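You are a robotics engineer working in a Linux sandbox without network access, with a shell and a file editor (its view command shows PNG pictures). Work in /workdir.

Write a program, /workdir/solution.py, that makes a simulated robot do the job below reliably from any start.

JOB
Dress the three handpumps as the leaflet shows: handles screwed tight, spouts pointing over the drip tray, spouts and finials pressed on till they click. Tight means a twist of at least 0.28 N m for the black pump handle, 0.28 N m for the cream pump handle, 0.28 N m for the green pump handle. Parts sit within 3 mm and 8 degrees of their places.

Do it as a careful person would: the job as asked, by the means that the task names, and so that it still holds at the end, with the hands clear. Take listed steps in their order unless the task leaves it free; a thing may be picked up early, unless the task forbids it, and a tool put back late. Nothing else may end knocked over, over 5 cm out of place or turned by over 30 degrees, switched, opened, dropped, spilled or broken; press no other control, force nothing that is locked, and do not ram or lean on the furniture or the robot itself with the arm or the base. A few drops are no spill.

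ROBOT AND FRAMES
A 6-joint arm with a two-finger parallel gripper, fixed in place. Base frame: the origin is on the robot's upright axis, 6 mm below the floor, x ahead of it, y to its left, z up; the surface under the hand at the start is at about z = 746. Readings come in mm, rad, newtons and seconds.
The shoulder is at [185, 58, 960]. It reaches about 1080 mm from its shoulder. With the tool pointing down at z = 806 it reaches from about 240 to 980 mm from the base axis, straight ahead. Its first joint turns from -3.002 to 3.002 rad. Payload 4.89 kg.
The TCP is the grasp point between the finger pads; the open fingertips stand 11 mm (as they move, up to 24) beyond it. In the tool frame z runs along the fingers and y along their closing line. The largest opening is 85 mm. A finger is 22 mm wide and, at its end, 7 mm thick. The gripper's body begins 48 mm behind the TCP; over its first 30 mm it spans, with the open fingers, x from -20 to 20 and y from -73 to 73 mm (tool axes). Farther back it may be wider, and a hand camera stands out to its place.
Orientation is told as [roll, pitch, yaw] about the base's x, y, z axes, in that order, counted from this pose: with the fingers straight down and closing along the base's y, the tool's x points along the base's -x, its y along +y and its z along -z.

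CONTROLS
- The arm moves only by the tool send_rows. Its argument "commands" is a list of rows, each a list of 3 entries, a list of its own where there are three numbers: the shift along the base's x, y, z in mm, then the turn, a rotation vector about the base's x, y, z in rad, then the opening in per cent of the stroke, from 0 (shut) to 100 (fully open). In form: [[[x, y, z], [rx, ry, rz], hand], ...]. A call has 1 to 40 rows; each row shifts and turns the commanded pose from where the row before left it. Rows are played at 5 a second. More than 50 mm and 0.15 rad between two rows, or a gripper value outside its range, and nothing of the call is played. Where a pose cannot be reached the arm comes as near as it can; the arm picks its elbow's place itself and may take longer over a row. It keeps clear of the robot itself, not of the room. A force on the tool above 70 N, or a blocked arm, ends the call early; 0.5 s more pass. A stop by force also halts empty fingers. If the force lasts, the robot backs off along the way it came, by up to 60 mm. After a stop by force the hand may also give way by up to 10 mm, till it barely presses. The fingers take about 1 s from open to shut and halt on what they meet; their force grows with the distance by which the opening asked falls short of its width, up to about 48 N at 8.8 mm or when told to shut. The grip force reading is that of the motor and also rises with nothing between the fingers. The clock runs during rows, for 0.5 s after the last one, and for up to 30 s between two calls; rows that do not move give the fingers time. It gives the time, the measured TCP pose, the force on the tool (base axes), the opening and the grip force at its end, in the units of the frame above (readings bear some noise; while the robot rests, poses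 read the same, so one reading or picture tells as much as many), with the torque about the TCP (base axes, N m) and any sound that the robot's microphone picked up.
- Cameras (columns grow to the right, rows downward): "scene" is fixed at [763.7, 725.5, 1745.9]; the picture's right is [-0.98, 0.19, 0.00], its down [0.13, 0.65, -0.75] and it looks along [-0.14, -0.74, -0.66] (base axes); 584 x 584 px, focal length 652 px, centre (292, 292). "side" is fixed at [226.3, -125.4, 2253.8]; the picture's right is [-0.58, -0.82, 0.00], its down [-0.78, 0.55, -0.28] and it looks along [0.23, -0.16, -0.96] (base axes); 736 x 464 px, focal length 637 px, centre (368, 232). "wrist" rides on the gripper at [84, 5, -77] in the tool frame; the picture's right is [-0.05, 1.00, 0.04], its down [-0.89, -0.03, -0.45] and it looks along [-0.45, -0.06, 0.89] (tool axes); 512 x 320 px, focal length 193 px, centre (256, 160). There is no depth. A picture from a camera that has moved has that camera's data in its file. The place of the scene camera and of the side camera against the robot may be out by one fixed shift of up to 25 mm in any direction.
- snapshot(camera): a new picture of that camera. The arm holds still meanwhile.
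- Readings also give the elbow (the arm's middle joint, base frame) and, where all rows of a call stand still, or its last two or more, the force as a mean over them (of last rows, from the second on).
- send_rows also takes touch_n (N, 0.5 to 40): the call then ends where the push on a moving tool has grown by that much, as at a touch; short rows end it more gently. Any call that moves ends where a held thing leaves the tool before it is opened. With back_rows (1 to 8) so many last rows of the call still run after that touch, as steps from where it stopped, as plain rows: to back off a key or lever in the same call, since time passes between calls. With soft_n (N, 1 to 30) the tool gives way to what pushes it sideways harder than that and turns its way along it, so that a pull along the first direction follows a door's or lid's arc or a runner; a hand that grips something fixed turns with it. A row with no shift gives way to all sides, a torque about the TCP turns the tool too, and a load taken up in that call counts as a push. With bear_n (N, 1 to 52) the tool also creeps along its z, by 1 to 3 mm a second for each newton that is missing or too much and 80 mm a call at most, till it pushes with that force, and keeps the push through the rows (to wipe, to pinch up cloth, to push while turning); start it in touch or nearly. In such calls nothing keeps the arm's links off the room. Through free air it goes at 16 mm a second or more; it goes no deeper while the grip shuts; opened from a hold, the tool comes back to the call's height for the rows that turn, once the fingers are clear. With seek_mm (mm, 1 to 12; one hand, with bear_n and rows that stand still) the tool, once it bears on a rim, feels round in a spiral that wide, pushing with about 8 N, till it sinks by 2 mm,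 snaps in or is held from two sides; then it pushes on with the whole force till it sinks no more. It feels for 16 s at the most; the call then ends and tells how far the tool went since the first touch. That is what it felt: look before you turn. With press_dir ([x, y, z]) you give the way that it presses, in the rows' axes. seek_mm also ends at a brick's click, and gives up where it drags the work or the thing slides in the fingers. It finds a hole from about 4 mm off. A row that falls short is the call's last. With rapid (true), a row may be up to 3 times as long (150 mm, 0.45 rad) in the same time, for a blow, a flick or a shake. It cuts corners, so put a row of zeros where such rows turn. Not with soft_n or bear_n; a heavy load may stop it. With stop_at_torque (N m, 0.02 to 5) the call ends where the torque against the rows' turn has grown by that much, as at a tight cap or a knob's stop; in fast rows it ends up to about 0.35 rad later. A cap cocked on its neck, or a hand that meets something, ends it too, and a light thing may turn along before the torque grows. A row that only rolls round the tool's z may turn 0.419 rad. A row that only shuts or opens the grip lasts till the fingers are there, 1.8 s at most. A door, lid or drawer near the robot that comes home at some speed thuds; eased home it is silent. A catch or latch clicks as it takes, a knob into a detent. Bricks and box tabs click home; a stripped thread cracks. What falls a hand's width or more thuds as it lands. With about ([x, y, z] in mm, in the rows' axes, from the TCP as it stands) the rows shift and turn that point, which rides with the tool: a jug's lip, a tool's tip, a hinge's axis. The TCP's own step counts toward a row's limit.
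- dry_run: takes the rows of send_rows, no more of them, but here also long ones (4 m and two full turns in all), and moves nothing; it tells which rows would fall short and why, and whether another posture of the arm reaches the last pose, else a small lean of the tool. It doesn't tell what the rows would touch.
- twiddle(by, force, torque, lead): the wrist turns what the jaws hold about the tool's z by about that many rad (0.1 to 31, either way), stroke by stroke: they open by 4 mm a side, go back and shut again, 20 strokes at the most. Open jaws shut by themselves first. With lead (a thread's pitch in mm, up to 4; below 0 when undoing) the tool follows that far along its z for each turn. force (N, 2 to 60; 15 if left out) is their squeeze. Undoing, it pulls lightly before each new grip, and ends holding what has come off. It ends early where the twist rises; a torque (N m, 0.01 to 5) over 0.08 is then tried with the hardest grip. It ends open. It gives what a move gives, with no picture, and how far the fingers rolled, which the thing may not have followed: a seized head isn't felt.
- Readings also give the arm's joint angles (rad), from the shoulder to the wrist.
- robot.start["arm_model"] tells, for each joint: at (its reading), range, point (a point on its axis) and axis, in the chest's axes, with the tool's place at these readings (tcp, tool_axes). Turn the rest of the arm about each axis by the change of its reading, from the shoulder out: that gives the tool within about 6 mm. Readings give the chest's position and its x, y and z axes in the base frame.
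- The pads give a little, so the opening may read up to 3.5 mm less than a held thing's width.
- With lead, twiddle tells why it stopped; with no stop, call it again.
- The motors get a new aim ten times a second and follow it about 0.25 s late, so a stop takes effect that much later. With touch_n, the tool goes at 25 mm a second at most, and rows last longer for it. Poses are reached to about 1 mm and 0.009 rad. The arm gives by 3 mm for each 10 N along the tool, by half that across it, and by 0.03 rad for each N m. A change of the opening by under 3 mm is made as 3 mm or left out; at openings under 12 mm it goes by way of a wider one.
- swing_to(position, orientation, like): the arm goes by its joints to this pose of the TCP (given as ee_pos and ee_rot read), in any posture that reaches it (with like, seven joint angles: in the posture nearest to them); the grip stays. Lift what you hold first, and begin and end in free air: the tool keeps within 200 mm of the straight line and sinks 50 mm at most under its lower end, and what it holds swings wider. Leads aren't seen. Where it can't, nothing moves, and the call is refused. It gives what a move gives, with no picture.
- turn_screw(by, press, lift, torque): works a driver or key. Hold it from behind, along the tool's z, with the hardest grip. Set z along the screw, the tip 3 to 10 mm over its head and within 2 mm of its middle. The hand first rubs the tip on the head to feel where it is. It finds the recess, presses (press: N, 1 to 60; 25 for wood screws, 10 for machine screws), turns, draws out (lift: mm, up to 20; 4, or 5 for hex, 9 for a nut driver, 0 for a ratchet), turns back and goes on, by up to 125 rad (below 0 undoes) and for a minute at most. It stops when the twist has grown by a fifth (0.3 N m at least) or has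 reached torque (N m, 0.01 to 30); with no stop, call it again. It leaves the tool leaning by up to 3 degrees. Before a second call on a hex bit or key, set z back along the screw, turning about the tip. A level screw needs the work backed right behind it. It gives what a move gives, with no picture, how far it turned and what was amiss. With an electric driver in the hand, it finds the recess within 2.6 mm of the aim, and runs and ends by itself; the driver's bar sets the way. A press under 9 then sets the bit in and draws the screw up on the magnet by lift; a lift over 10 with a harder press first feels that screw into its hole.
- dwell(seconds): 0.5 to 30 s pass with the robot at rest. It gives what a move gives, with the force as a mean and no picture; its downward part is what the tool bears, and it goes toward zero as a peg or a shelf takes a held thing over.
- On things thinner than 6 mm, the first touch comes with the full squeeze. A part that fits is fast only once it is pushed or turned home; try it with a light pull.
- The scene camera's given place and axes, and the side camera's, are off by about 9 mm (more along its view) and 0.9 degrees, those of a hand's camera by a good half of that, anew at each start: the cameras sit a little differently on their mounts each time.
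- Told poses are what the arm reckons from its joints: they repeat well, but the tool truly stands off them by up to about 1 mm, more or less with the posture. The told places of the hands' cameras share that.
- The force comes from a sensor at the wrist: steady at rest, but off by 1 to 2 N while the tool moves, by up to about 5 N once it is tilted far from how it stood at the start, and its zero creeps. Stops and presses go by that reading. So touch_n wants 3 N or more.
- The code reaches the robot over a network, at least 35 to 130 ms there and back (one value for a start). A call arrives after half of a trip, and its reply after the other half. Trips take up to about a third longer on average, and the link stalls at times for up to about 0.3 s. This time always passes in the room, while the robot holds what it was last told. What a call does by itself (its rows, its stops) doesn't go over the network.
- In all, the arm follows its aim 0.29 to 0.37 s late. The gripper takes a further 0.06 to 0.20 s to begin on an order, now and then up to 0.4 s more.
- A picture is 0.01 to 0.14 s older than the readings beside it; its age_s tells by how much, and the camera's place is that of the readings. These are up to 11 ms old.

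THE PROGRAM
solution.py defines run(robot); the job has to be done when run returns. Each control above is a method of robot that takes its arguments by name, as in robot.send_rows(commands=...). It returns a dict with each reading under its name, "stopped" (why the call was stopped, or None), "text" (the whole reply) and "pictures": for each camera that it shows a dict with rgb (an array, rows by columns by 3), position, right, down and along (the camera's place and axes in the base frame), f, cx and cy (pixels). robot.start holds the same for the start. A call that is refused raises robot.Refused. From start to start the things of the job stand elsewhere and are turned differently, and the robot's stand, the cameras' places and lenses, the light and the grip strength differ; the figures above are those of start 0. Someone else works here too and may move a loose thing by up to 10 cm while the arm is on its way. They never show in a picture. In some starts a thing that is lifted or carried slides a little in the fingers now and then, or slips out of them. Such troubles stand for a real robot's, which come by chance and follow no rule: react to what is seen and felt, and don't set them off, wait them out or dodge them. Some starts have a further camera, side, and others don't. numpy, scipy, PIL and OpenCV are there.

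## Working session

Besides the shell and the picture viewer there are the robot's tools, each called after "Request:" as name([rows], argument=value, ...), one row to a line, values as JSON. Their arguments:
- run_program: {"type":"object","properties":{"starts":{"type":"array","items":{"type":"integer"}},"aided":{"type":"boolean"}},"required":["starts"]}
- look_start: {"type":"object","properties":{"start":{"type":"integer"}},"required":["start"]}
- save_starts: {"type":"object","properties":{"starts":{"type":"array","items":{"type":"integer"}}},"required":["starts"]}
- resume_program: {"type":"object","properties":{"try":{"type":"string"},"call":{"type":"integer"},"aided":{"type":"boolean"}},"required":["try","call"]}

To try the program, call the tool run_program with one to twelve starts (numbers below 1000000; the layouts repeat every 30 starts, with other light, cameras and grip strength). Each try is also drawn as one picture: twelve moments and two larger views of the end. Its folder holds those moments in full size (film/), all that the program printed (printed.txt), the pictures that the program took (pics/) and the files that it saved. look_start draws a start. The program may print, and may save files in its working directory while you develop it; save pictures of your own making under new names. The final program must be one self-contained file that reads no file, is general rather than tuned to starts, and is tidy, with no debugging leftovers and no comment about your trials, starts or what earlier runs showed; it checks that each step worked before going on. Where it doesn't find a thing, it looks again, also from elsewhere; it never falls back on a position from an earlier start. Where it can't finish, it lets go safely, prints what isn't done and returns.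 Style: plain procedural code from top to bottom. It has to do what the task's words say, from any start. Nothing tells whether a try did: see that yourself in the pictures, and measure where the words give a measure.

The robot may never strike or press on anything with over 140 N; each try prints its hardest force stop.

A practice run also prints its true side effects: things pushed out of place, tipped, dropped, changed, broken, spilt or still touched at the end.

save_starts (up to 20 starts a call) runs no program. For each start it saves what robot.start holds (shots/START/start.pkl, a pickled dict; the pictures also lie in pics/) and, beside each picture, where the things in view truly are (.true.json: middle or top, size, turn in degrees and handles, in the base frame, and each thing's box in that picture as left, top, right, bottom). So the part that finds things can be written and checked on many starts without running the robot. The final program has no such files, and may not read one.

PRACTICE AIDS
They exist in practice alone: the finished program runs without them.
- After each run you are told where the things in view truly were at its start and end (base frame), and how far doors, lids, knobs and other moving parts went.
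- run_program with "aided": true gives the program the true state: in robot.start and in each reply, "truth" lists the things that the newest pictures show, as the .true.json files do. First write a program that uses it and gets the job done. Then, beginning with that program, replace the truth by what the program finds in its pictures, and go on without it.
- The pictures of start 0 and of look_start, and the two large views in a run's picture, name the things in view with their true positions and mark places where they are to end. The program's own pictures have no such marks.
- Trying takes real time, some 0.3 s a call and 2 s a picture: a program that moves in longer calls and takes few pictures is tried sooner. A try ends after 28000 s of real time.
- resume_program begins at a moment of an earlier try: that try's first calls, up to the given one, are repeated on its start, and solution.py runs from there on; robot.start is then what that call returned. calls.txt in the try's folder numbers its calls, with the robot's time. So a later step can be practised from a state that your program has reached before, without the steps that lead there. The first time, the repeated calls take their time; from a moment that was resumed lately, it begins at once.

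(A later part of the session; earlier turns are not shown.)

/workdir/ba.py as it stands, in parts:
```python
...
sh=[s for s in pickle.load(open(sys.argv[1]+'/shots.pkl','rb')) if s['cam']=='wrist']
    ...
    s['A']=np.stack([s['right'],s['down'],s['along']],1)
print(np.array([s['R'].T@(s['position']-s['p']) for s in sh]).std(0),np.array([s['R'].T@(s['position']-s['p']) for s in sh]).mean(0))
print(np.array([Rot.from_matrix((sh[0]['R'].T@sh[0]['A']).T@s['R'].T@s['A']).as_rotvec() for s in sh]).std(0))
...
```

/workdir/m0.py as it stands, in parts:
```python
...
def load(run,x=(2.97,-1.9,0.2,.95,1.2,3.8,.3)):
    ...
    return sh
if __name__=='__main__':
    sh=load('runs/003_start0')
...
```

View /workdir/v/a.png

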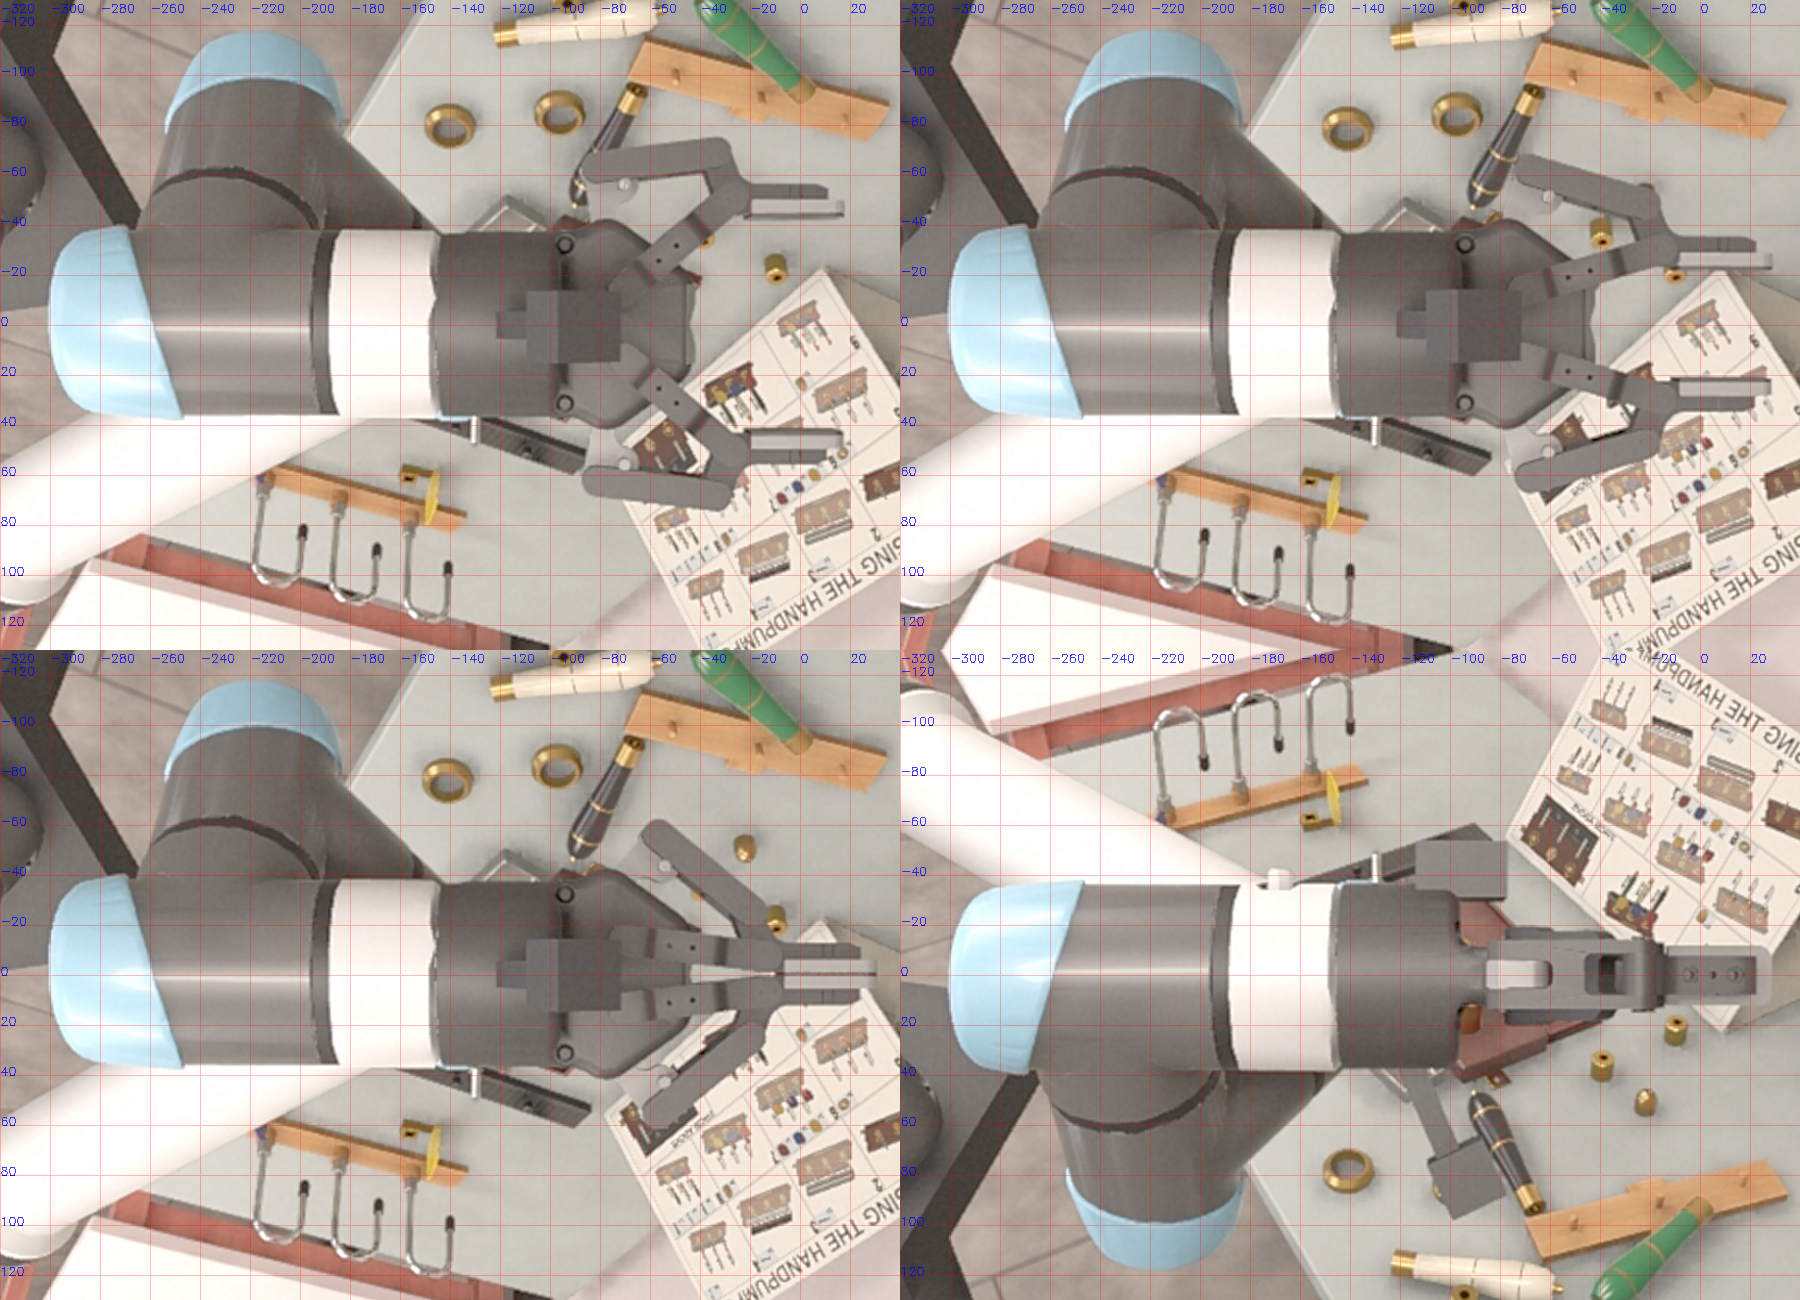

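```bash
cd /workdir
mkdir -p src; cat > src/a_shapes.py <<'E'
"""Dress the three handpumps as the leaflet shows.

Every thing is a set of convex solids whose outline is fitted to the hand camera's pictures.
Grips and paths are chosen against these models. Lengths are in mm, poses are 4 x 4 matrices.
"""
import itertools

import cv2
import numpy as np
from scipy import ndimage
from scipy.spatial import ConvexHull
from scipy.spatial.transform import Rotation

X, Y, Z = np.eye(3)
DEG = np.pi / 180


# ---------------------------------------------------------------- poses

def unit(v):
    return v / (np.linalg.norm(v, axis=-1, keepdims=True) + 1e-12)


def turn(rotvec):
    return Rotation.from_rotvec(rotvec).as_matrix()


def turn_between(a, b):
    """The rotation vector that takes pose a to pose b."""
    return Rotation.from_matrix(b[:3, :3] @ a[:3, :3].T).as_rotvec()


def pose(at=(0, 0, 0), rot=np.eye(3)):
    out = np.eye(4)
    out[:3, :3], out[:3, 3] = rot, at
    return out


def inverse(p):
    return pose(-p[:3, 3] @ p[:3, :3], p[:3, :3].T)


def carry(p, points):
    return np.asarray(points, float) @ p[:3, :3].T + p[:3, 3]


def shifted(p, by):
    return pose(p[:3, 3] + by, p[:3, :3])


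def turned(p, rotvec, about):
    rot = turn(rotvec)
    return pose(about - rot @ about, rot) @ p


def heading(v):
    return np.arctan2(v[1], v[0])


def wrap(angle):
    return (angle + np.pi) % (2 * np.pi) - np.pi


# ---------------------------------------------------------------- shapes

def box(colour, xs, ys, zs):
    return colour, np.array(list(itertools.product(xs, ys, zs)), float), True


def lathe(colour, profile, x=0, y=0):
    """A round solid from (radius, height) pairs."""
    a = np.arange(24) * np.pi / 12
    return colour, np.vstack([np.c_[x + r * np.cos(a), y + r * np.sin(a), z + 0 * a] for r, z in profile]), True


def tube(colour, radius, path):
    """Solids along a path in the y-z plane, given as (y, z, bend) points."""
    a = np.arange(12) * np.pi / 6
    rings = [np.c_[np.cos(a), np.sin(a) * np.cos(b), -np.sin(a) * np.sin(b)] * radius + [0, y, z] for y, z, b in path]
    return [(colour, np.vstack(pair), False) for pair in zip(rings, rings[1:])]


def walls(colour, x, y, thick, zs, y0=0):
    return ([box(colour, (-x, x), (y0 + k * y, y0 + k * (y - thick)), zs) for k in (-1, 1)]
            + [box(colour, (k * x, k * (x - thick)), (y0 - y, y0 + y), zs) for k in (-1, 1)])


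def solids_of(kind, colour):
    """The solids of a thing at its nominal size, standing on z = 0."""
    if kind == "plinth":
        out = [box("varnish", (-166, 166), (-36, 76), (0, 26)), box("varnish", (-156, 156), (83, 157), (0, 5))]
        out += walls("varnish", 156, 37, 5, (0, 12), 120)
        for x in (-110, 0, 110):
            out += [lathe("brass", [(17.5, 26), (17.5, 72)], x), box("steel", (x - 6.5, x + 6.5), (-6.5, 6.5), (72, 88)),
                    lathe("steel", [(5, 88), (5, 133)], x), lathe("brass", [(12, 26), (12, 47)], x, 55),
                    lathe("hole", [(5, 46.9), (5, 47.1)], x, 55)]
        return out + [box("brass", (k * 166, k * 190), (-11, 11), (0, 3)) for k in (-1, 1)]
    if kind == "spout rack":
        return [box("wood", (-140, 186), (-22, 22), (0, 12))] + [lathe("wood", [(13, 12), (13, 32)], x) for x in (-110, 0, 110)]
    if kind == "peg board":
        return ([box("wood", (-136, 136), (-25, 25), (0, 12)), box("wood", (-20, 20), (-36, 36), (0, 12))]
                + [lathe("wood", [(4, 12), (4, 30)], x) for x in (-95, 0, 95)])
    if kind == "leaflet":
        return [("paper", np.array([(x, y + d, z) for x in (-220, 220) for y, z in ((0, 0), (180, 255)) for d in (0, 2)], float), True)]
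    if kind == "tray":
        return [box("steel", (-149, 149), (-28, 28), (0, 2))] + walls("steel", 150, 29, 2, (0, 22))
    if kind == "grid":
        return [box("black", (-144, 144), (-24, 24), (0, 14))] + [lathe("black", [(6, 14), (6, 30)], x) for x in (-55, 55)]
    if kind == "spout":
        arch = [(32 - 32 * np.cos(b), 131 + 32 * np.sin(b), b) for b in np.linspace(0, np.pi, 11)]
        nut = np.array([(9 * np.cos(a), 9 * np.sin(a), z) for a in np.arange(6) * np.pi / 3 for z in (18, 36)])
        return (tube("steel", 5, [(0, 36, 0)] + arch + [(64, 82, np.pi)])
                + [lathe("steel", [(4.5, 0), (4.5, 18)]), ("steel", nut, True), lathe("black", [(5, 62), (7, 66), (7, 82)], 0, 64)])
    if kind == "collar":
        return [lathe("brass", [(27, 0), (27, 8), (22, 16)]), lathe("hole", [(18.5, 15.9), (18.5, 16.1)])]
    if kind == "ferrule":
        return [lathe("brass", [(13, 0), (13, 28)]), lathe("hole", [(5.7, 27.9), (5.7, 28.1)])]
    if kind == "finial":
        return [lathe("brass", [(12, 0), (12.5, 8), (11.5, 16), (9, 23), (5.5, 27.3), (2, 29)])]
    if kind == "clip":
        edge = [(16, 4), (33, 21), (33, 57), (16, 74)]
        plate = np.array([(k * x, y, z) for x, z in edge for k in (-1, 1) for y in (-38, -34)], float)
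        return [(colour, plate, True), box("brass", (-12, 12), (-12, 12), (0, 16)),
                box("hole", (-7, 7), (-7, 7), (15.9, 16.1)), box("brass", (-6, 6), (-34, -12), (0, 8))]
    return [lathe("brass", [(11.5, 0), (11.5, 22)]), lathe(colour, [(11.3, 22), (13, 50)])[:2] + (False,),
            lathe(colour, [(13, 50), (16, 78)])[:2] + (False,), lathe("brass", [(16.2, 78), (16.3, 80)]),
            lathe(colour, [(16, 80), (18.3, 105), (18.3, 122), (16, 138), (11, 154)]), lathe("brass", [(18.5, 121), (18.4, 123)]),
            lathe("brass", [(4, 154), (4, 165)]), lathe("hole", [(5.3, -0.1), (5.3, 0.1)])]


def edge_samples(corners, hull, creased, step):
    """Rows of (point, direction, the normals of both faces, is a crease) along a solid's edges."""
    face, k = np.nonzero(hull.neighbors > np.arange(len(hull.neighbors))[:, None])
    n1, n2 = hull.equations[face, :3], hull.equations[hull.neighbors[face, k], :3]
    a, b = corners[hull.simplices[face, (k + 1) % 3]], corners[hull.simplices[face, (k + 2) % 3]]
    flat, length = (n1 * n2).sum(1), np.linalg.norm(b - a, axis=1)
    count = np.maximum(1, np.round(length / step)).astype(int) * ((flat < 0.9999) & (length > 0.6) & (creased | (flat > 0.7)))
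    i = np.repeat(np.arange(len(count)), count)
    t = (np.arange(len(i)) - (np.cumsum(count) - count)[i] + 0.5) / count[i]
    return np.c_[a[i] + (b - a)[i] * t[:, None], (b - a)[i] / count[i, None], n1[i], n2[i], flat[i] < 0.7]


def skin_samples(corners, hull, step):
    """Points on a solid's surface, about a step apart."""
    points = []
    for a, b, c in corners[hull.simplices]:
        n = int(max(np.linalg.norm(b - a), np.linalg.norm(c - a), np.linalg.norm(c - b)) / step * 1.5) + 1
        u, v = np.nonzero(np.add.outer(np.arange(n + 1), np.arange(n + 1)) <= n)
        points.append(a + np.outer(u / n, b - a) + np.outer(v / n, c - a))
    points = np.vstack([corners] + points)
    return points[np.unique(np.floor(points / step).astype(int) @ [1, 1000, 1000000], return_index=True)[1]]


def make_shape(kind, colour):
    solids = solids_of(kind, colour)
    hulls = [ConvexHull(corners) for _, corners, _ in solids]
    corners = np.vstack([s[1] for s in solids])
    middle = (corners.min(0) + corners.max(0)) / 2
    radius = np.linalg.norm(corners - middle, axis=1).max()
    planes = [np.unique(h.equations.round(5), axis=0) for h in hulls]
    edges = [edge_samples(s[1], h, s[2], 2 + radius / 60) for s, h in zip(solids, hulls)]
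    skin = [skin_samples(s[1], h, 3 + radius / 100) for s, h in zip(solids, hulls)]
    return dict(solids=solids, corners=corners, middle=middle, radius=radius, edges=np.vstack(edges), skin=np.vstack(skin),
                edge_solid=np.repeat(np.arange(len(solids)), [len(e) for e in edges]),
                planes=np.vstack(planes).astype(np.float32), first=np.cumsum([0] + [len(p) for p in planes[:-1]]))
E
cat > src/b_fit.py <<'E'


# ---------------------------------------------------------------- fitting outlines to pictures

WORLD = dict(table=0.0, size=1.0, things=[], shapes={}, views=[], mount=np.eye(4))


def make_thing(kind, colour=None, at=None):
    if (kind, colour) not in WORLD["shapes"]:
        WORLD["shapes"][kind, colour] = make_shape(kind, colour)
    return dict(kind=kind, colour=colour, shape=WORLD["shapes"][kind, colour], pose=at)


def spot(thing, points):
    """Points of a thing's nominal shape in the base frame."""
    return carry(thing["pose"], np.asarray(points) * WORLD["size"])


def middle(thing):
    return spot(thing, thing["shape"]["middle"])


def camera(view):
    return view["told"] @ WORLD["mount"] if view["on_hand"] else view["told"]


def project(view, points):
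    """Pixels and depths of points."""
    local = carry(inverse(camera(view)), points)
    return local[..., :2] * (view["f"] / np.maximum(local[..., 2:], 1.0)) + view["centre"], local[..., 2]


def sample(image, pixels):
    """Values of an image at a grid of pixels; zero outside."""
    return cv2.remap(image, np.clip(pixels, -9, 9999).astype(np.float32), None, cv2.INTER_LINEAR)


def hidden_by(thing, eye, points):
    """Which points the thing hides from the eye."""
    back, shape = inverse(thing["pose"]), thing["shape"]
    eye, points = carry(back, eye) / WORLD["size"], carry(back, points) / WORLD["size"]
    rays = points - eye
    near = np.linalg.norm(np.cross(unit(rays), shape["middle"] - eye), axis=1) < shape["radius"]
    out = np.zeros(len(points), bool)
    if near.any():
        normals = shape["planes"][:, :3]
        rate = normals @ rays[near].T.astype(np.float32) + np.float32(1e-6)
        t = -(normals @ eye + shape["planes"][:, 3] + 0.3).astype(np.float32)[:, None] / rate
        enter = np.maximum.reduceat(np.where(rate < 0, t, 0), shape["first"])
        leave = np.minimum.reduceat(np.where(rate > 0, t, 1), shape["first"])
        out[near] = (np.maximum(enter, 0) < np.minimum(leave, 1)).any(0)
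    return out


def outline(thing, view, others):
    """Indices of the thing's edge samples that a picture should show."""
    edges, eye = thing["shape"]["edges"], camera(view)[:3, 3]
    sight = carry(inverse(thing["pose"]), eye) / WORLD["size"] - edges[:, :3]
    a, b = (sight * edges[:, 6:9]).sum(1) > 0, (sight * edges[:, 9:12]).sum(1) > 0
    index = np.flatnonzero((a != b) | (a & b & (edges[:, 12] > 0)))
    index = index[sample(view["free"], project(view, spot(thing, edges[index, :3]))[0][None])[0] > 0.99]
    for other in [thing] + others:
        if len(index):
            index = index[~hidden_by(other, eye, spot(thing, edges[index, :3]))]
    return index


def edge_offsets(thing, view, index, reach):
    """For outline samples: the points, how their pixels move with them, the way to the nearest edge, its clarity, their length."""
    edges = thing["shape"]["edges"][index]
    points = spot(thing, edges[:, :3])
    pixels, depth = project(view, points)
    along = project(view, spot(thing, edges[:, :3] + edges[:, 3:6]))[0] - pixels
    normal = unit(along)[:, ::-1] * [1, -1]
    steps = np.arange(-int(2 * reach) - 2, int(2 * reach) + 3) / 2
    line = pixels[:, None] + steps[:, None] * normal[:, None]
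    gx, gy = sample(view["gx"], line), sample(view["gy"], line)
    nx, ny = normal[:, 0, None, None].astype(np.float32), normal[:, 1, None, None].astype(np.float32)
    across = np.linalg.norm(gx * nx + gy * ny, axis=2)
    clear = np.maximum(across - np.linalg.norm(gx * ny - gy * nx, axis=2), 0)
    peak = (across[:, 1:-1] >= across[:, :-2]) & (across[:, 1:-1] > across[:, 2:])
    merit = peak * np.sqrt(clear[:, 1:-1]) * np.exp(-(steps[1:-1] / reach) ** 2)
    rows, best = np.arange(len(index)), merit.argmax(1) + 1
    low, top, high = across[rows, best - 1], across[rows, best], across[rows, best + 1]
    offset = steps[best] + np.clip(0.25 * (high - low) / np.maximum(2 * top - low - high, 1e-6), -0.3, 0.3)
    clarity = clear[rows, best] ** 2 * peak[rows, best - 1]
    slant = -(normal * (pixels - view["centre"])).sum(1)
    slope = (np.c_[normal * view["f"], slant] / depth[:, None]) @ camera(view)[:3, :3].T
    return points, slope, offset, clarity / (clarity + 0.04 ** 2), np.minimum(np.linalg.norm(along, axis=1), 3)


def make_view(picture, on_hand):
    axes = Rotation.from_matrix(np.stack([picture["right"], picture["down"], picture["along"]], 1)).as_matrix()
    rgb = np.asarray(picture["rgb"], np.float32)
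    mixed = rgb @ np.array([[0.3, 0.9, -0.55], [0.55, 0, 1.1], [0.15, -0.9, -0.55]], np.float32)
    mixed = cv2.GaussianBlur(mixed, (0, 0), 0.6)
    light = 8 * (cv2.GaussianBlur(mixed[..., 0], (0, 0), 6)[..., None] + 30)
    return dict(rgb=rgb, told=pose(picture["position"], axes), on_hand=on_hand, f=picture["f"],
                centre=np.array([picture["cx"], picture["cy"]]) - 0.5, free=np.pad(np.ones(np.array(rgb.shape[:2]) - 8, np.float32), 4),
                gx=cv2.Sobel(mixed, -1, 1, 0) / light, gy=cv2.Sobel(mixed, -1, 0, 1) / light)
E
cat > meas.py <<'E'
import pickle,sys,time
exec(open('src/a_shapes.py').read());exec(open('src/b_fit.py').read())
np.set_printoptions(suppress=True,linewidth=160)
V=[]
for r in ('003','004'):
  for i,s in enumerate(pickle.load(open(f'runs/{r}_start0/shots.pkl','rb'))):
    if s['cam']=='wrist' and s['p'][2]<1200 and not(r=='003' and 1<i<5):
        v=make_view(s,True);v['id']=r+'_%d'%i
        for poly in ([(170,205),(197,210),(197,250),(165,320),(20,320),(45,282),(110,266)],[(320,203),(352,205),(412,262),(475,282),(505,320),(355,320),(320,250)]): cv2.fillPoly(v['free'],[np.array(poly)],0)
        V.append(v)
WORLD['mount']=pose([2.97,-1.9,.2],turn(np.array([.95,1.2,3.8])/1000));WORLD['size']=286/300;s=WORLD['size'];T=745.7
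def up(k,c,x,y,yaw): return make_thing(k,c,pose([x,y,T],turn(Z*yaw*DEG)))
def clip(c,x,y,yaw):
    t=up('clip',c,x,y,yaw);t['pose']=t['pose']@pose([0,13*s,0]);return t
def lying(c,m,d):
    d=unit(np.array(d,float));x=unit(np.cross(d,Z));return make_thing('handle',c,pose(np.array(m)-d*78.5,np.stack([x,np.cross(d,x),d],1)))
th=[up('plinth',None,537.4,-373,-130.1),up('spout rack',None,228.9,-688.8,-38.7),up('peg board',None,827.1,-93.6,-28.5),up('tray',None,467,-302,40),up('grid',None,458,-592,-41),
 up('collar',None,522,-86,0),up('collar',None,632,-89,0),up('ferrule',None,756,-273,0),up('ferrule',None,830,-344,0),up('ferrule',None,662,51,0),up('finial',None,805,-232,0),up('finial',None,315,-320,0),up('finial',None,716,-446,0),
 clip('red',231,-382,67),clip('blue',184,-548,-93),clip('yellow',338,-672,63),lying('black',[670,-136,761],[-.5,-.86,.05]),lying('cream',[670,21,761],[.99,-.05,.05]),lying('green',[819,-27,774],[-100,122,-4])]
for x in(-110,0,110): th.append(make_thing('spout',None,th[1]['pose']@pose([x*s,0,14*s],turn(-Z*np.pi/2)@turn(-X*2*DEG))))
th.append(up('leaflet',None,741,-510,-132))
try:
    for t,p in zip(th,pickle.load(open('meas.pkl','rb'))): t['pose']=p
except Exception: pass
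def gather(t,reach):
    out=[]
    for v in V:
        if np.linalg.norm(camera(v)[:3,3]-middle(t))>(430 if t['shape']['radius']>60 else 300): continue
        i=outline(t,v,[o for o in th if o is not t])
        if len(i)>8: out.append(edge_offsets(t,v,i,reach)+(i,))
    return [np.concatenate(a) for a in zip(*out)]
def fit(t):
  for reach in (6,5,4,3,2,1.5,1.5):
    P,g,r,c,l,i=gather(t,reach);m=middle(t)
    J=np.c_[g,np.cross(P-m,g)];k=list(range(6)) if t['kind'] in('handle','spout') else [0,1,5]
    x=np.zeros(6)
    for it in range(4):
        w=c*l/(1+((r-J@x)/(reach/3))**2);Jk=J[:,k]
        x[k]=np.linalg.solve(Jk.T@(Jk*w[:,None])+np.diag([.01,.01,.01,3000,3000,3000])[k][:,k],Jk.T@(w*r))
    t['pose']=shifted(turned(t['pose'],x[3:],m),x[:3])
def report(kind):
    D=[]
    for t in th:
        if t['kind']==kind:
            P,g,r,c,l,i=gather(t,2.5);D.append((t['shape']['edges'][i,:3],g@t['pose'][:3,:3]*s,r,c*l,t['shape']['edge_solid'][i]));sh=t['shape']
    P,g,r,w0,sid=[np.concatenate(a) for a in zip(*D)]
    for k,(col,C,_) in enumerate(sh['solids']):
        m=sid==k
        if m.sum()<10: continue
        lo,hi=C.min(0),C.max(0);u=(P[m]-lo)/(hi-lo);J=np.c_[g[m]*(1-u),g[m]*u];x=np.zeros(6)
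        rnd=len(C)%24==0 and kind!='spout'
        if rnd:
            zs=C[::24,2];rs=C[::24,0]-(lo[0]+hi[0])/2;B=np.stack([np.interp(P[m,2],zs,e) for e in np.eye(len(zs))],1)
            gr=(unit(P[m,:2]-(lo+hi)[:2]/2)*g[m,:2]).sum(1);J=np.c_[g[m,:2],B*gr[:,None],B*g[m,2:]];x=np.zeros(J.shape[1])
        for it in range(10):
            w=w0[m]/(1+((r[m]-J@x)/.5)**2);x=np.linalg.solve(J.T@(J*w[:,None])+np.eye(len(x))*1.,J.T@(w*r[m]))
        if rnd: print(' ',kind,k,col,((lo+hi)[:2]/2+x[:2]).round(1),[(round(float(a),1),round(float(b),1)) for a,b in zip(rs+x[2:2+len(zs)],zs+x[2+len(zs):])])
        else: print(' ',kind,k,col,np.c_[lo+x[:3],hi+x[3:]].round(1).tolist())
def show(ks,n=4,sz=400):
    rows=[]
    for k in ks:
        t=th[k];c=[]
        for v in V:
            i=outline(t,v,[o for o in th if o is not t])
            if len(i)>10: px=project(v,spot(t,t['shape']['edges'][i,:3]))[0];c.append((-len(i)*np.ptp(px,axis=0).max(),v['id'],v,px))
        ims=[]
        for _,_,v,px in sorted(c,key=lambda a:a[0])[:n]:
            m=(px.min(0)+px.max(0))/2;z=sz/(np.ptp(px,axis=0).max()*1.15)
            im=cv2.warpAffine(v['rgb'],np.array([[z,0,sz/2-z*m[0]],[0,z,sz/2-z*m[1]]]),(sz,sz),flags=cv2.INTER_CUBIC).clip(0,255).astype(np.uint8)
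            for p in (px-m)*z+sz/2: im[int(p[1]):int(p[1])+2,int(p[0]):int(p[0])+2]=(0,255,255)
            cv2.putText(im,v['id'],(3,14),0,.5,(255,255,0));ims.append(im)
        while len(ims)<n: ims.append(np.zeros((sz,sz,3),np.uint8))
        rows.append(np.hstack(ims))
    cv2.imwrite('v/a.png',np.vstack(rows)[...,::-1])
if __name__=='__main__':
    for t in th:
        fit(t);print(t['kind'],t['colour'],middle(t).round(1),round(heading(t['pose'][:3,0])/DEG,1),t['pose'][:3,2].round(3))
    pickle.dump([t['pose'] for t in th],open('meas.pkl','wb'))
    for k in sys.argv[1].split(','): report(k)
    show([int(a) for a in sys.argv[2:]])
E
time python meas.py plinth,collar,ferrule,finial,clip 5 7 10 15
```

```text
plinth None [ 581.2 -410.9  809.1] -130.2 [0. 0. 1.]
spout rack None [ 245.7 -703.5  761. ] -37.4 [0. 0. 1.]
peg board None [828.9 -93.5 760. ] -27.9 [0. 0. 1.]
tray None [ 467.  -301.6  756.2] 40.3 [0. 0. 1.]
grid None [ 457.8 -592.2  760. ] -41.5 [0. 0. 1.]
collar None [521.1 -84.8 753.4] -2.3 [0. 0. 1.]
collar None [631.8 -88.5 753.4] 1.6 [0. 0. 1.]
ferrule None [ 755.8 -272.5  759.1] -3.5 [0. 0. 1.]
ferrule None [ 830.3 -343.3  759.1] 1.8 [0. 0. 1.]
ferrule None [662.   52.5 759.1] 0.9 [0. 0. 1.]
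finial None [ 805.4 -230.6  759.5] -1.3 [0. 0. 1.]
finial None [ 315.9 -319.   759.5] 0.6 [0. 0. 1.]
finial None [ 715.8 -447.5  759.5] 2.1 [0. 0. 1.]
clip red [ 232.5 -381.7  781. ] 66.9 [0. 0. 1.]
clip blue [ 184.1 -547.   781. ] -93.3 [0. 0. 1.]
clip yellow [ 338.5 -671.3  781. ] 62.9 [0. 0. 1.]
handle black [ 669.2 -135.5  761.9] 148.6 [-0.521 -0.852  0.05 ]
handle cream [669.7  21.5 762.7] -88.1 [0.998 0.028 0.054]
handle green [821.7 -24.9 767.1] 34.5 [-0.571  0.813 -0.109]
spout None [ 166.4 -644.6  840.1] -126.3 [ 0.017 -0.014  1.   ]
spout None [ 249.8 -708.7  839.2] -128.0 [ 0.016 -0.012  1.   ]
spout None [ 333.3 -771.7  839.1] -127.9 [ 0.022 -0.016  1.   ]
leaflet None [ 810.4 -571.7  867.2] -131.8 [0. 0. 1.]
  plinth 0 varnish [[-166.9, 167.2], [-37.3, 75.0], [0.7, 26.8]]
  plinth 1 varnish [[-154.9, 155.9], [85.7, 157.2], [-3.4, 3.8]]
  plinth 2 varnish [[-157.3, 156.6], [84.7, 85.4], [-1.0, 12.9]]
  plinth 3 varnish [[-156.5, 156.4], [151.1, 156.9], [-1.6, 13.7]]
  plinth 4 varnish [[-156.8, -151.3], [84.4, 156.4], [-1.6, 14.3]]
  plinth 5 varnish [[150.4, 156.1], [84.8, 157.2], [-3.1, 14.7]]
  plinth 6 brass [-109.9   -0.2] [(17.7, 29.9), (18.0, 73.3)]
  plinth 7 steel [[-116.6, -103.8], [-7.1, 6.2], [73.5, 89.5]]
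  plinth 8 steel [-110.3   -0.2] [(5.0, 88.8), (4.8, 133.3)]
  plinth 9 brass [-110.   55.] [(11.4, 28.9), (12.1, 48.7)]
  plinth 10 hole [-109.7   54.8] [(5.3, 48.2), (4.8, 47.6)]
  plinth 11 brass [-0.2 -0.1] [(17.4, 28.9), (17.8, 72.9)]
  plinth 12 steel [[-6.9, 6.5], [-6.7, 6.5], [71.7, 89.5]]
  plinth 13 steel [-0.2  0.4] [(4.9, 87.5), (4.9, 133.6)]
  plinth 14 brass [-0.  54.9] [(11.1, 27.2), (12.1, 48.8)]
  plinth 15 hole [-0.5 54.6] [(5.1, 48.1), (4.8, 47.6)]
  plinth 16 brass [109.5  -0.1] [(17.4, 29.4), (17.6, 73.3)]
  plinth 17 steel [[103.5, 116.7], [-6.4, 6.8], [73.0, 90.0]]
  plinth 18 steel [110.2   0.1] [(5.0, 88.9), (4.8, 133.3)]
  plinth 19 brass [109.4  54.8] [(11.1, 29.5), (12.0, 48.8)]
  plinth 20 hole [109.3  54.4] [(5.0, 48.2), (4.8, 47.8)]
  plinth 21 brass [[-191.5, -166.4], [-12.1, 11.4], [0.9, 3.8]]
  plinth 22 brass [[167.0, 190.7], [-11.0, 11.5], [1.6, 4.1]]
  collar 0 brass [0.  0.1] [(26.8, -0.2), (27.3, 8.9), (22.7, 16.4)]
  collar 1 hole [0.  0.1] [(18.9, 16.5), (18.7, 16.3)]
  ferrule 0 brass [-0.1  0. ] [(12.7, 1.1), (12.9, 27.5)]
  ferrule 1 hole [-0.1  0.2] [(5.5, 28.8), (5.3, 28.6)]
  finial 0 brass [-0.2  0.1] [(12.4, 0.7), (12.1, 8.6), (12.0, 16.4), (9.4, 22.9), (5.7, 27.8), (2.0, 29.0)]
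  clip 0 yellow [[-32.6, 33.0], [-37.8, -33.9], [4.0, 74.7]]
  clip 1 brass [[-12.7, 12.9], [-13.3, 12.2], [0.8, 16.2]]
  clip 2 hole [[-7.4, 7.3], [-7.8, 6.8], [16.0, 16.0]]
  clip 3 brass [[-7.6, 7.6], [-33.6, -12.9], [3.2, 4.6]]
real	0m6.738s
user	0m8.156s
sys	0m0.402s
```

View /workdir/v/a.png

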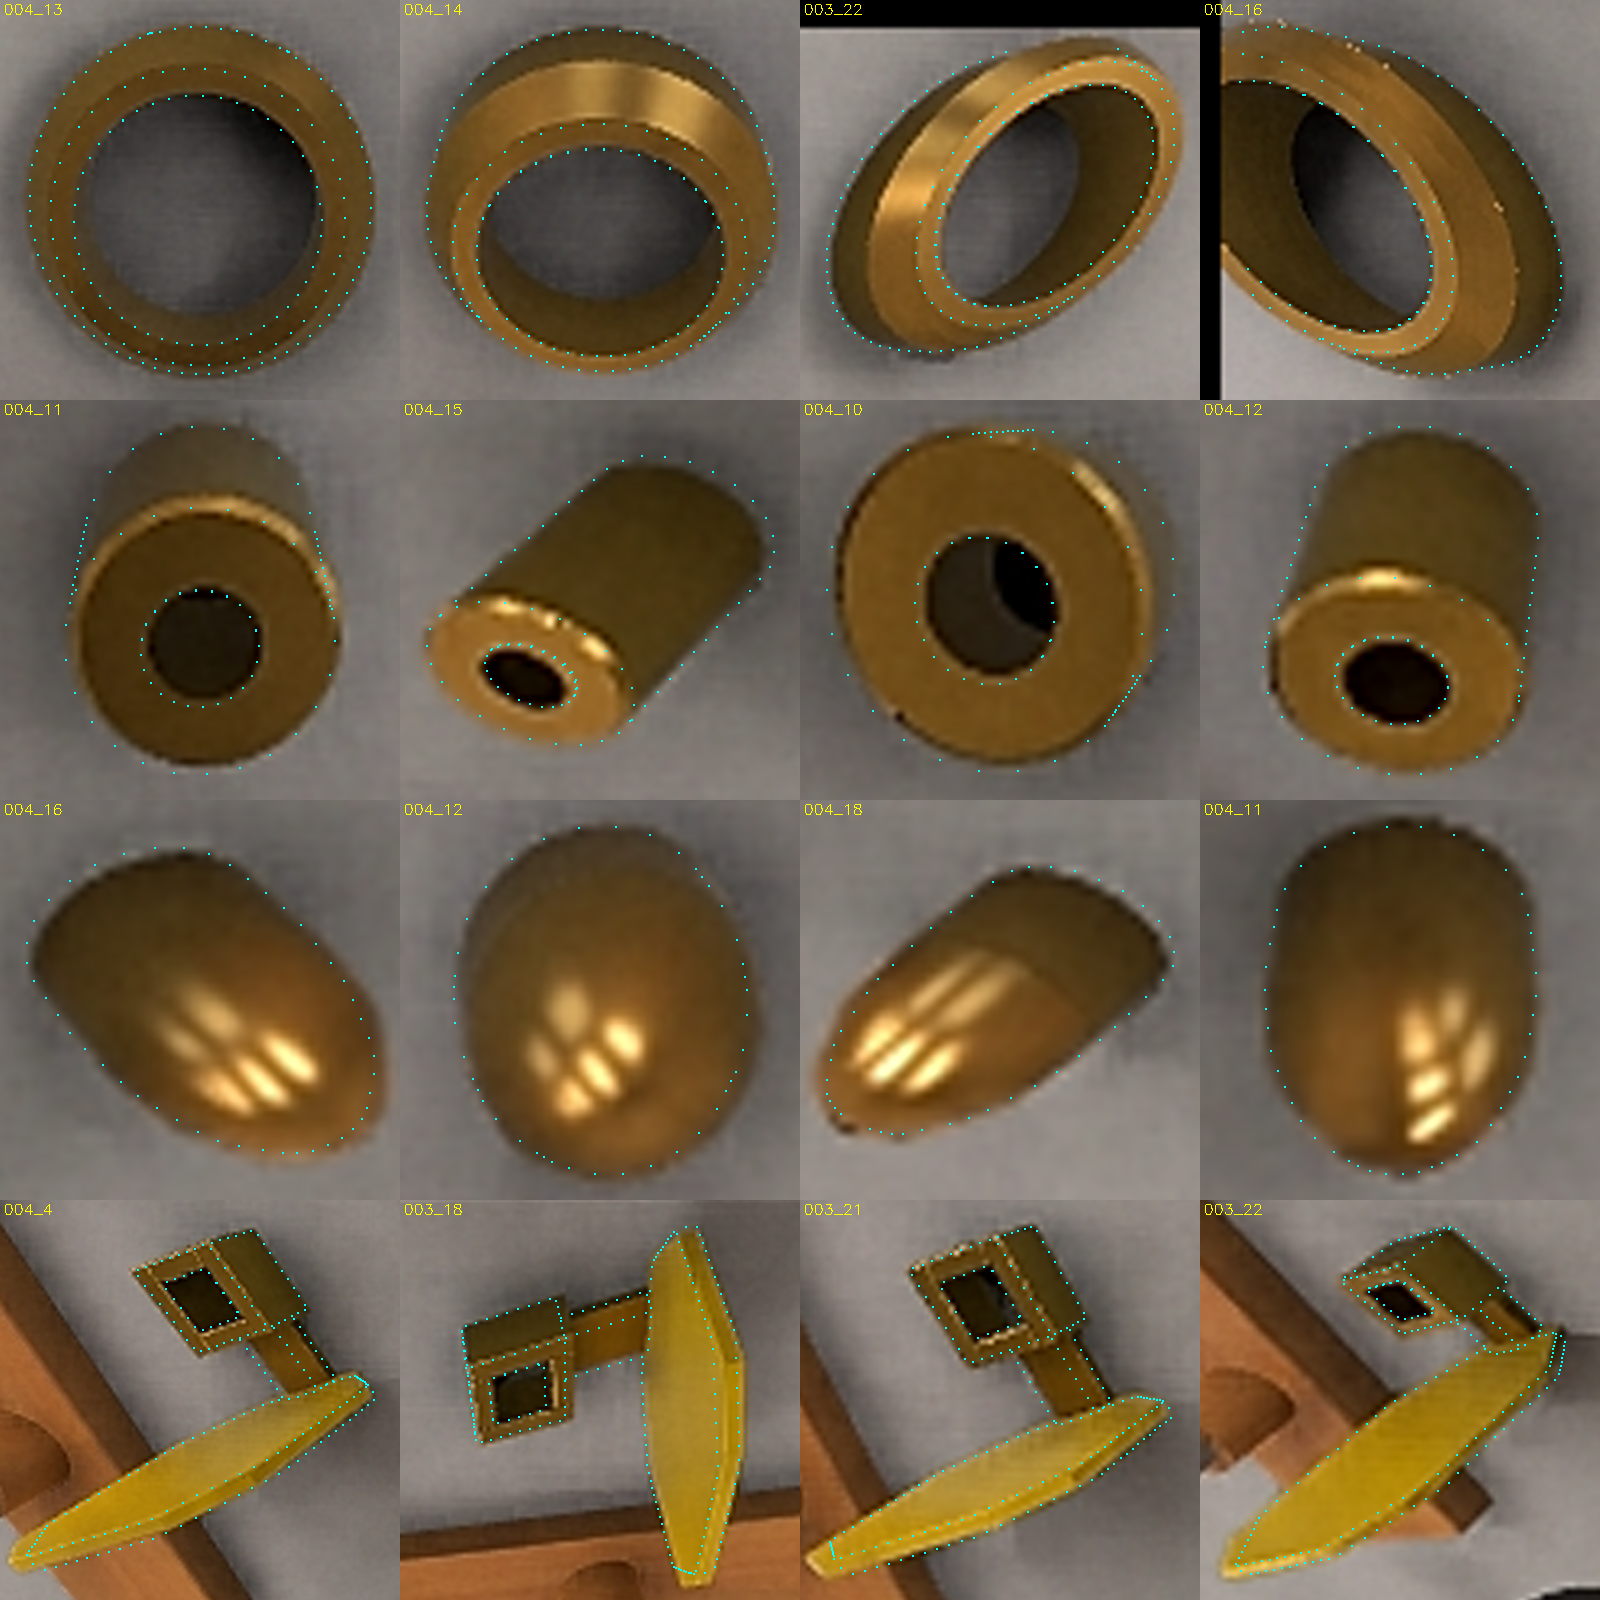

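```bash
cd /workdir; sed -i 's/T=745.7/T=746.3/; s/t\[.pose.\]=p$/t["pose"]=p;p[2,3]=p[2,3] if t["kind"] in("handle","spout") else T/' meas.py; python meas.py "spout rack,peg board,tray,grid,handle,spout,leaflet" 20 17 1 4 | tail -n +24
```

```text
  spout rack 0 wood [[-139.0, 185.3], [-26.5, 22.7], [0.8, 13.0]]
  spout rack 1 wood [-112.3   -1. ] [(12.5, 14.1), (13.8, 32.5)]
  spout rack 2 wood [-1.3 -0.6] [(12.3, 13.2), (11.6, 32.5)]
  spout rack 3 wood [108.1  -1.3] [(13.8, 13.8), (11.0, 32.8)]
  peg board 0 wood [[-136.5, 133.1], [-25.1, 24.1], [1.0, 13.4]]
  peg board 1 wood [[-21.1, 18.2], [-36.1, 34.8], [1.0, 12.8]]
  peg board 2 wood [-95.8  -0.3] [(4.4, 14.3), (3.5, 30.8)]
  peg board 3 wood [-0.9 -0.5] [(4.3, 13.8), (3.8, 30.0)]
  peg board 4 wood [94.  -0.9] [(4.1, 13.3), (4.1, 29.9)]
  tray 1 steel [[-148.5, 149.0], [-28.1, -27.9], [0.1, 21.4]]
  tray 2 steel [[-149.2, 149.8], [26.9, 28.8], [0.4, 20.7]]
  tray 3 steel [[-148.3, -148.0], [-29.0, 27.9], [0.5, 20.1]]
  tray 4 steel [[147.9, 150.0], [-28.3, 28.7], [0.1, 21.3]]
  grid 0 black [[-144.0, 143.2], [-22.9, 24.3], [1.4, 15.8]]
  grid 1 black [-55.1   0.4] [(5.6, 15.7), (6.5, 28.6)]
  grid 2 black [54.9  0.7] [(5.5, 15.6), (6.8, 28.8)]
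  handle 0 brass [-0.   0.3] [(12.6, -0.7), (12.6, 21.5)]
  handle 1 green [ 0.  -0.1] [(11.6, 22.0), (12.5, 50.0)]
  handle 2 green [-0.1 -0. ] [(12.7, 50.0), (15.2, 78.1)]
  handle 3 brass [ 0.2 -0.3] [(15.6, 77.7), (15.6, 80.2)]
  handle 4 green [ 0.  -0.3] [(15.4, 80.2), (17.8, 106.0), (18.7, 121.5), (16.9, 139.1), (11.5, 153.7)]
  handle 5 brass [ 0.  -0.2] [(19.1, 122.2), (18.2, 123.3)]
  handle 6 brass [-0.2  0. ] [(4.8, 153.6), (3.8, 163.9)]
  handle 7 hole [-0.1  0.2] [(5.2, 0.0), (5.3, -0.1)]
  spout 0 steel [[-4.8, 4.8], [-4.5, 5.1], [36.0, 131.0]]
  spout 1 steel [[-4.8, 5.2], [-4.2, 6.9], [130.8, 142.4]]
  spout 2 steel [[-4.9, 5.2], [-2.8, 10.6], [139.3, 152.4]]
  spout 3 steel [[-4.9, 5.0], [2.4, 16.0], [146.5, 161.0]]
  spout 4 steel [[-5.1, 4.8], [10.5, 23.2], [153.1, 166.4]]
  spout 5 steel [[-5.2, 4.9], [20.6, 31.9], [157.0, 167.9]]
  spout 6 steel [[-5.1, 5.0], [32.2, 43.3], [156.9, 168.1]]
  spout 7 steel [[-5.3, 5.1], [40.9, 53.4], [153.0, 166.4]]
  spout 8 steel [[-4.8, 5.2], [47.9, 61.8], [146.8, 161.0]]
  spout 9 steel [[-5.1, 5.2], [53.8, 66.7], [139.4, 152.4]]
  spout 10 steel [[-5.3, 4.9], [57.5, 68.5], [131.0, 142.3]]
  spout 11 steel [[-5.2, 4.8], [58.6, 68.1], [82.0, 131.0]]
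  spout 13 steel [[-9.6, 10.0], [-8.7, 8.5], [17.3, 37.0]]
  spout 14 black [[-7.7, 7.7], [55.3, 70.0], [65.2, 84.1]]
  leaflet 0 paper [[-218.9, 219.4], [-1.8, 180.3], [3.9, 255.0]]
```

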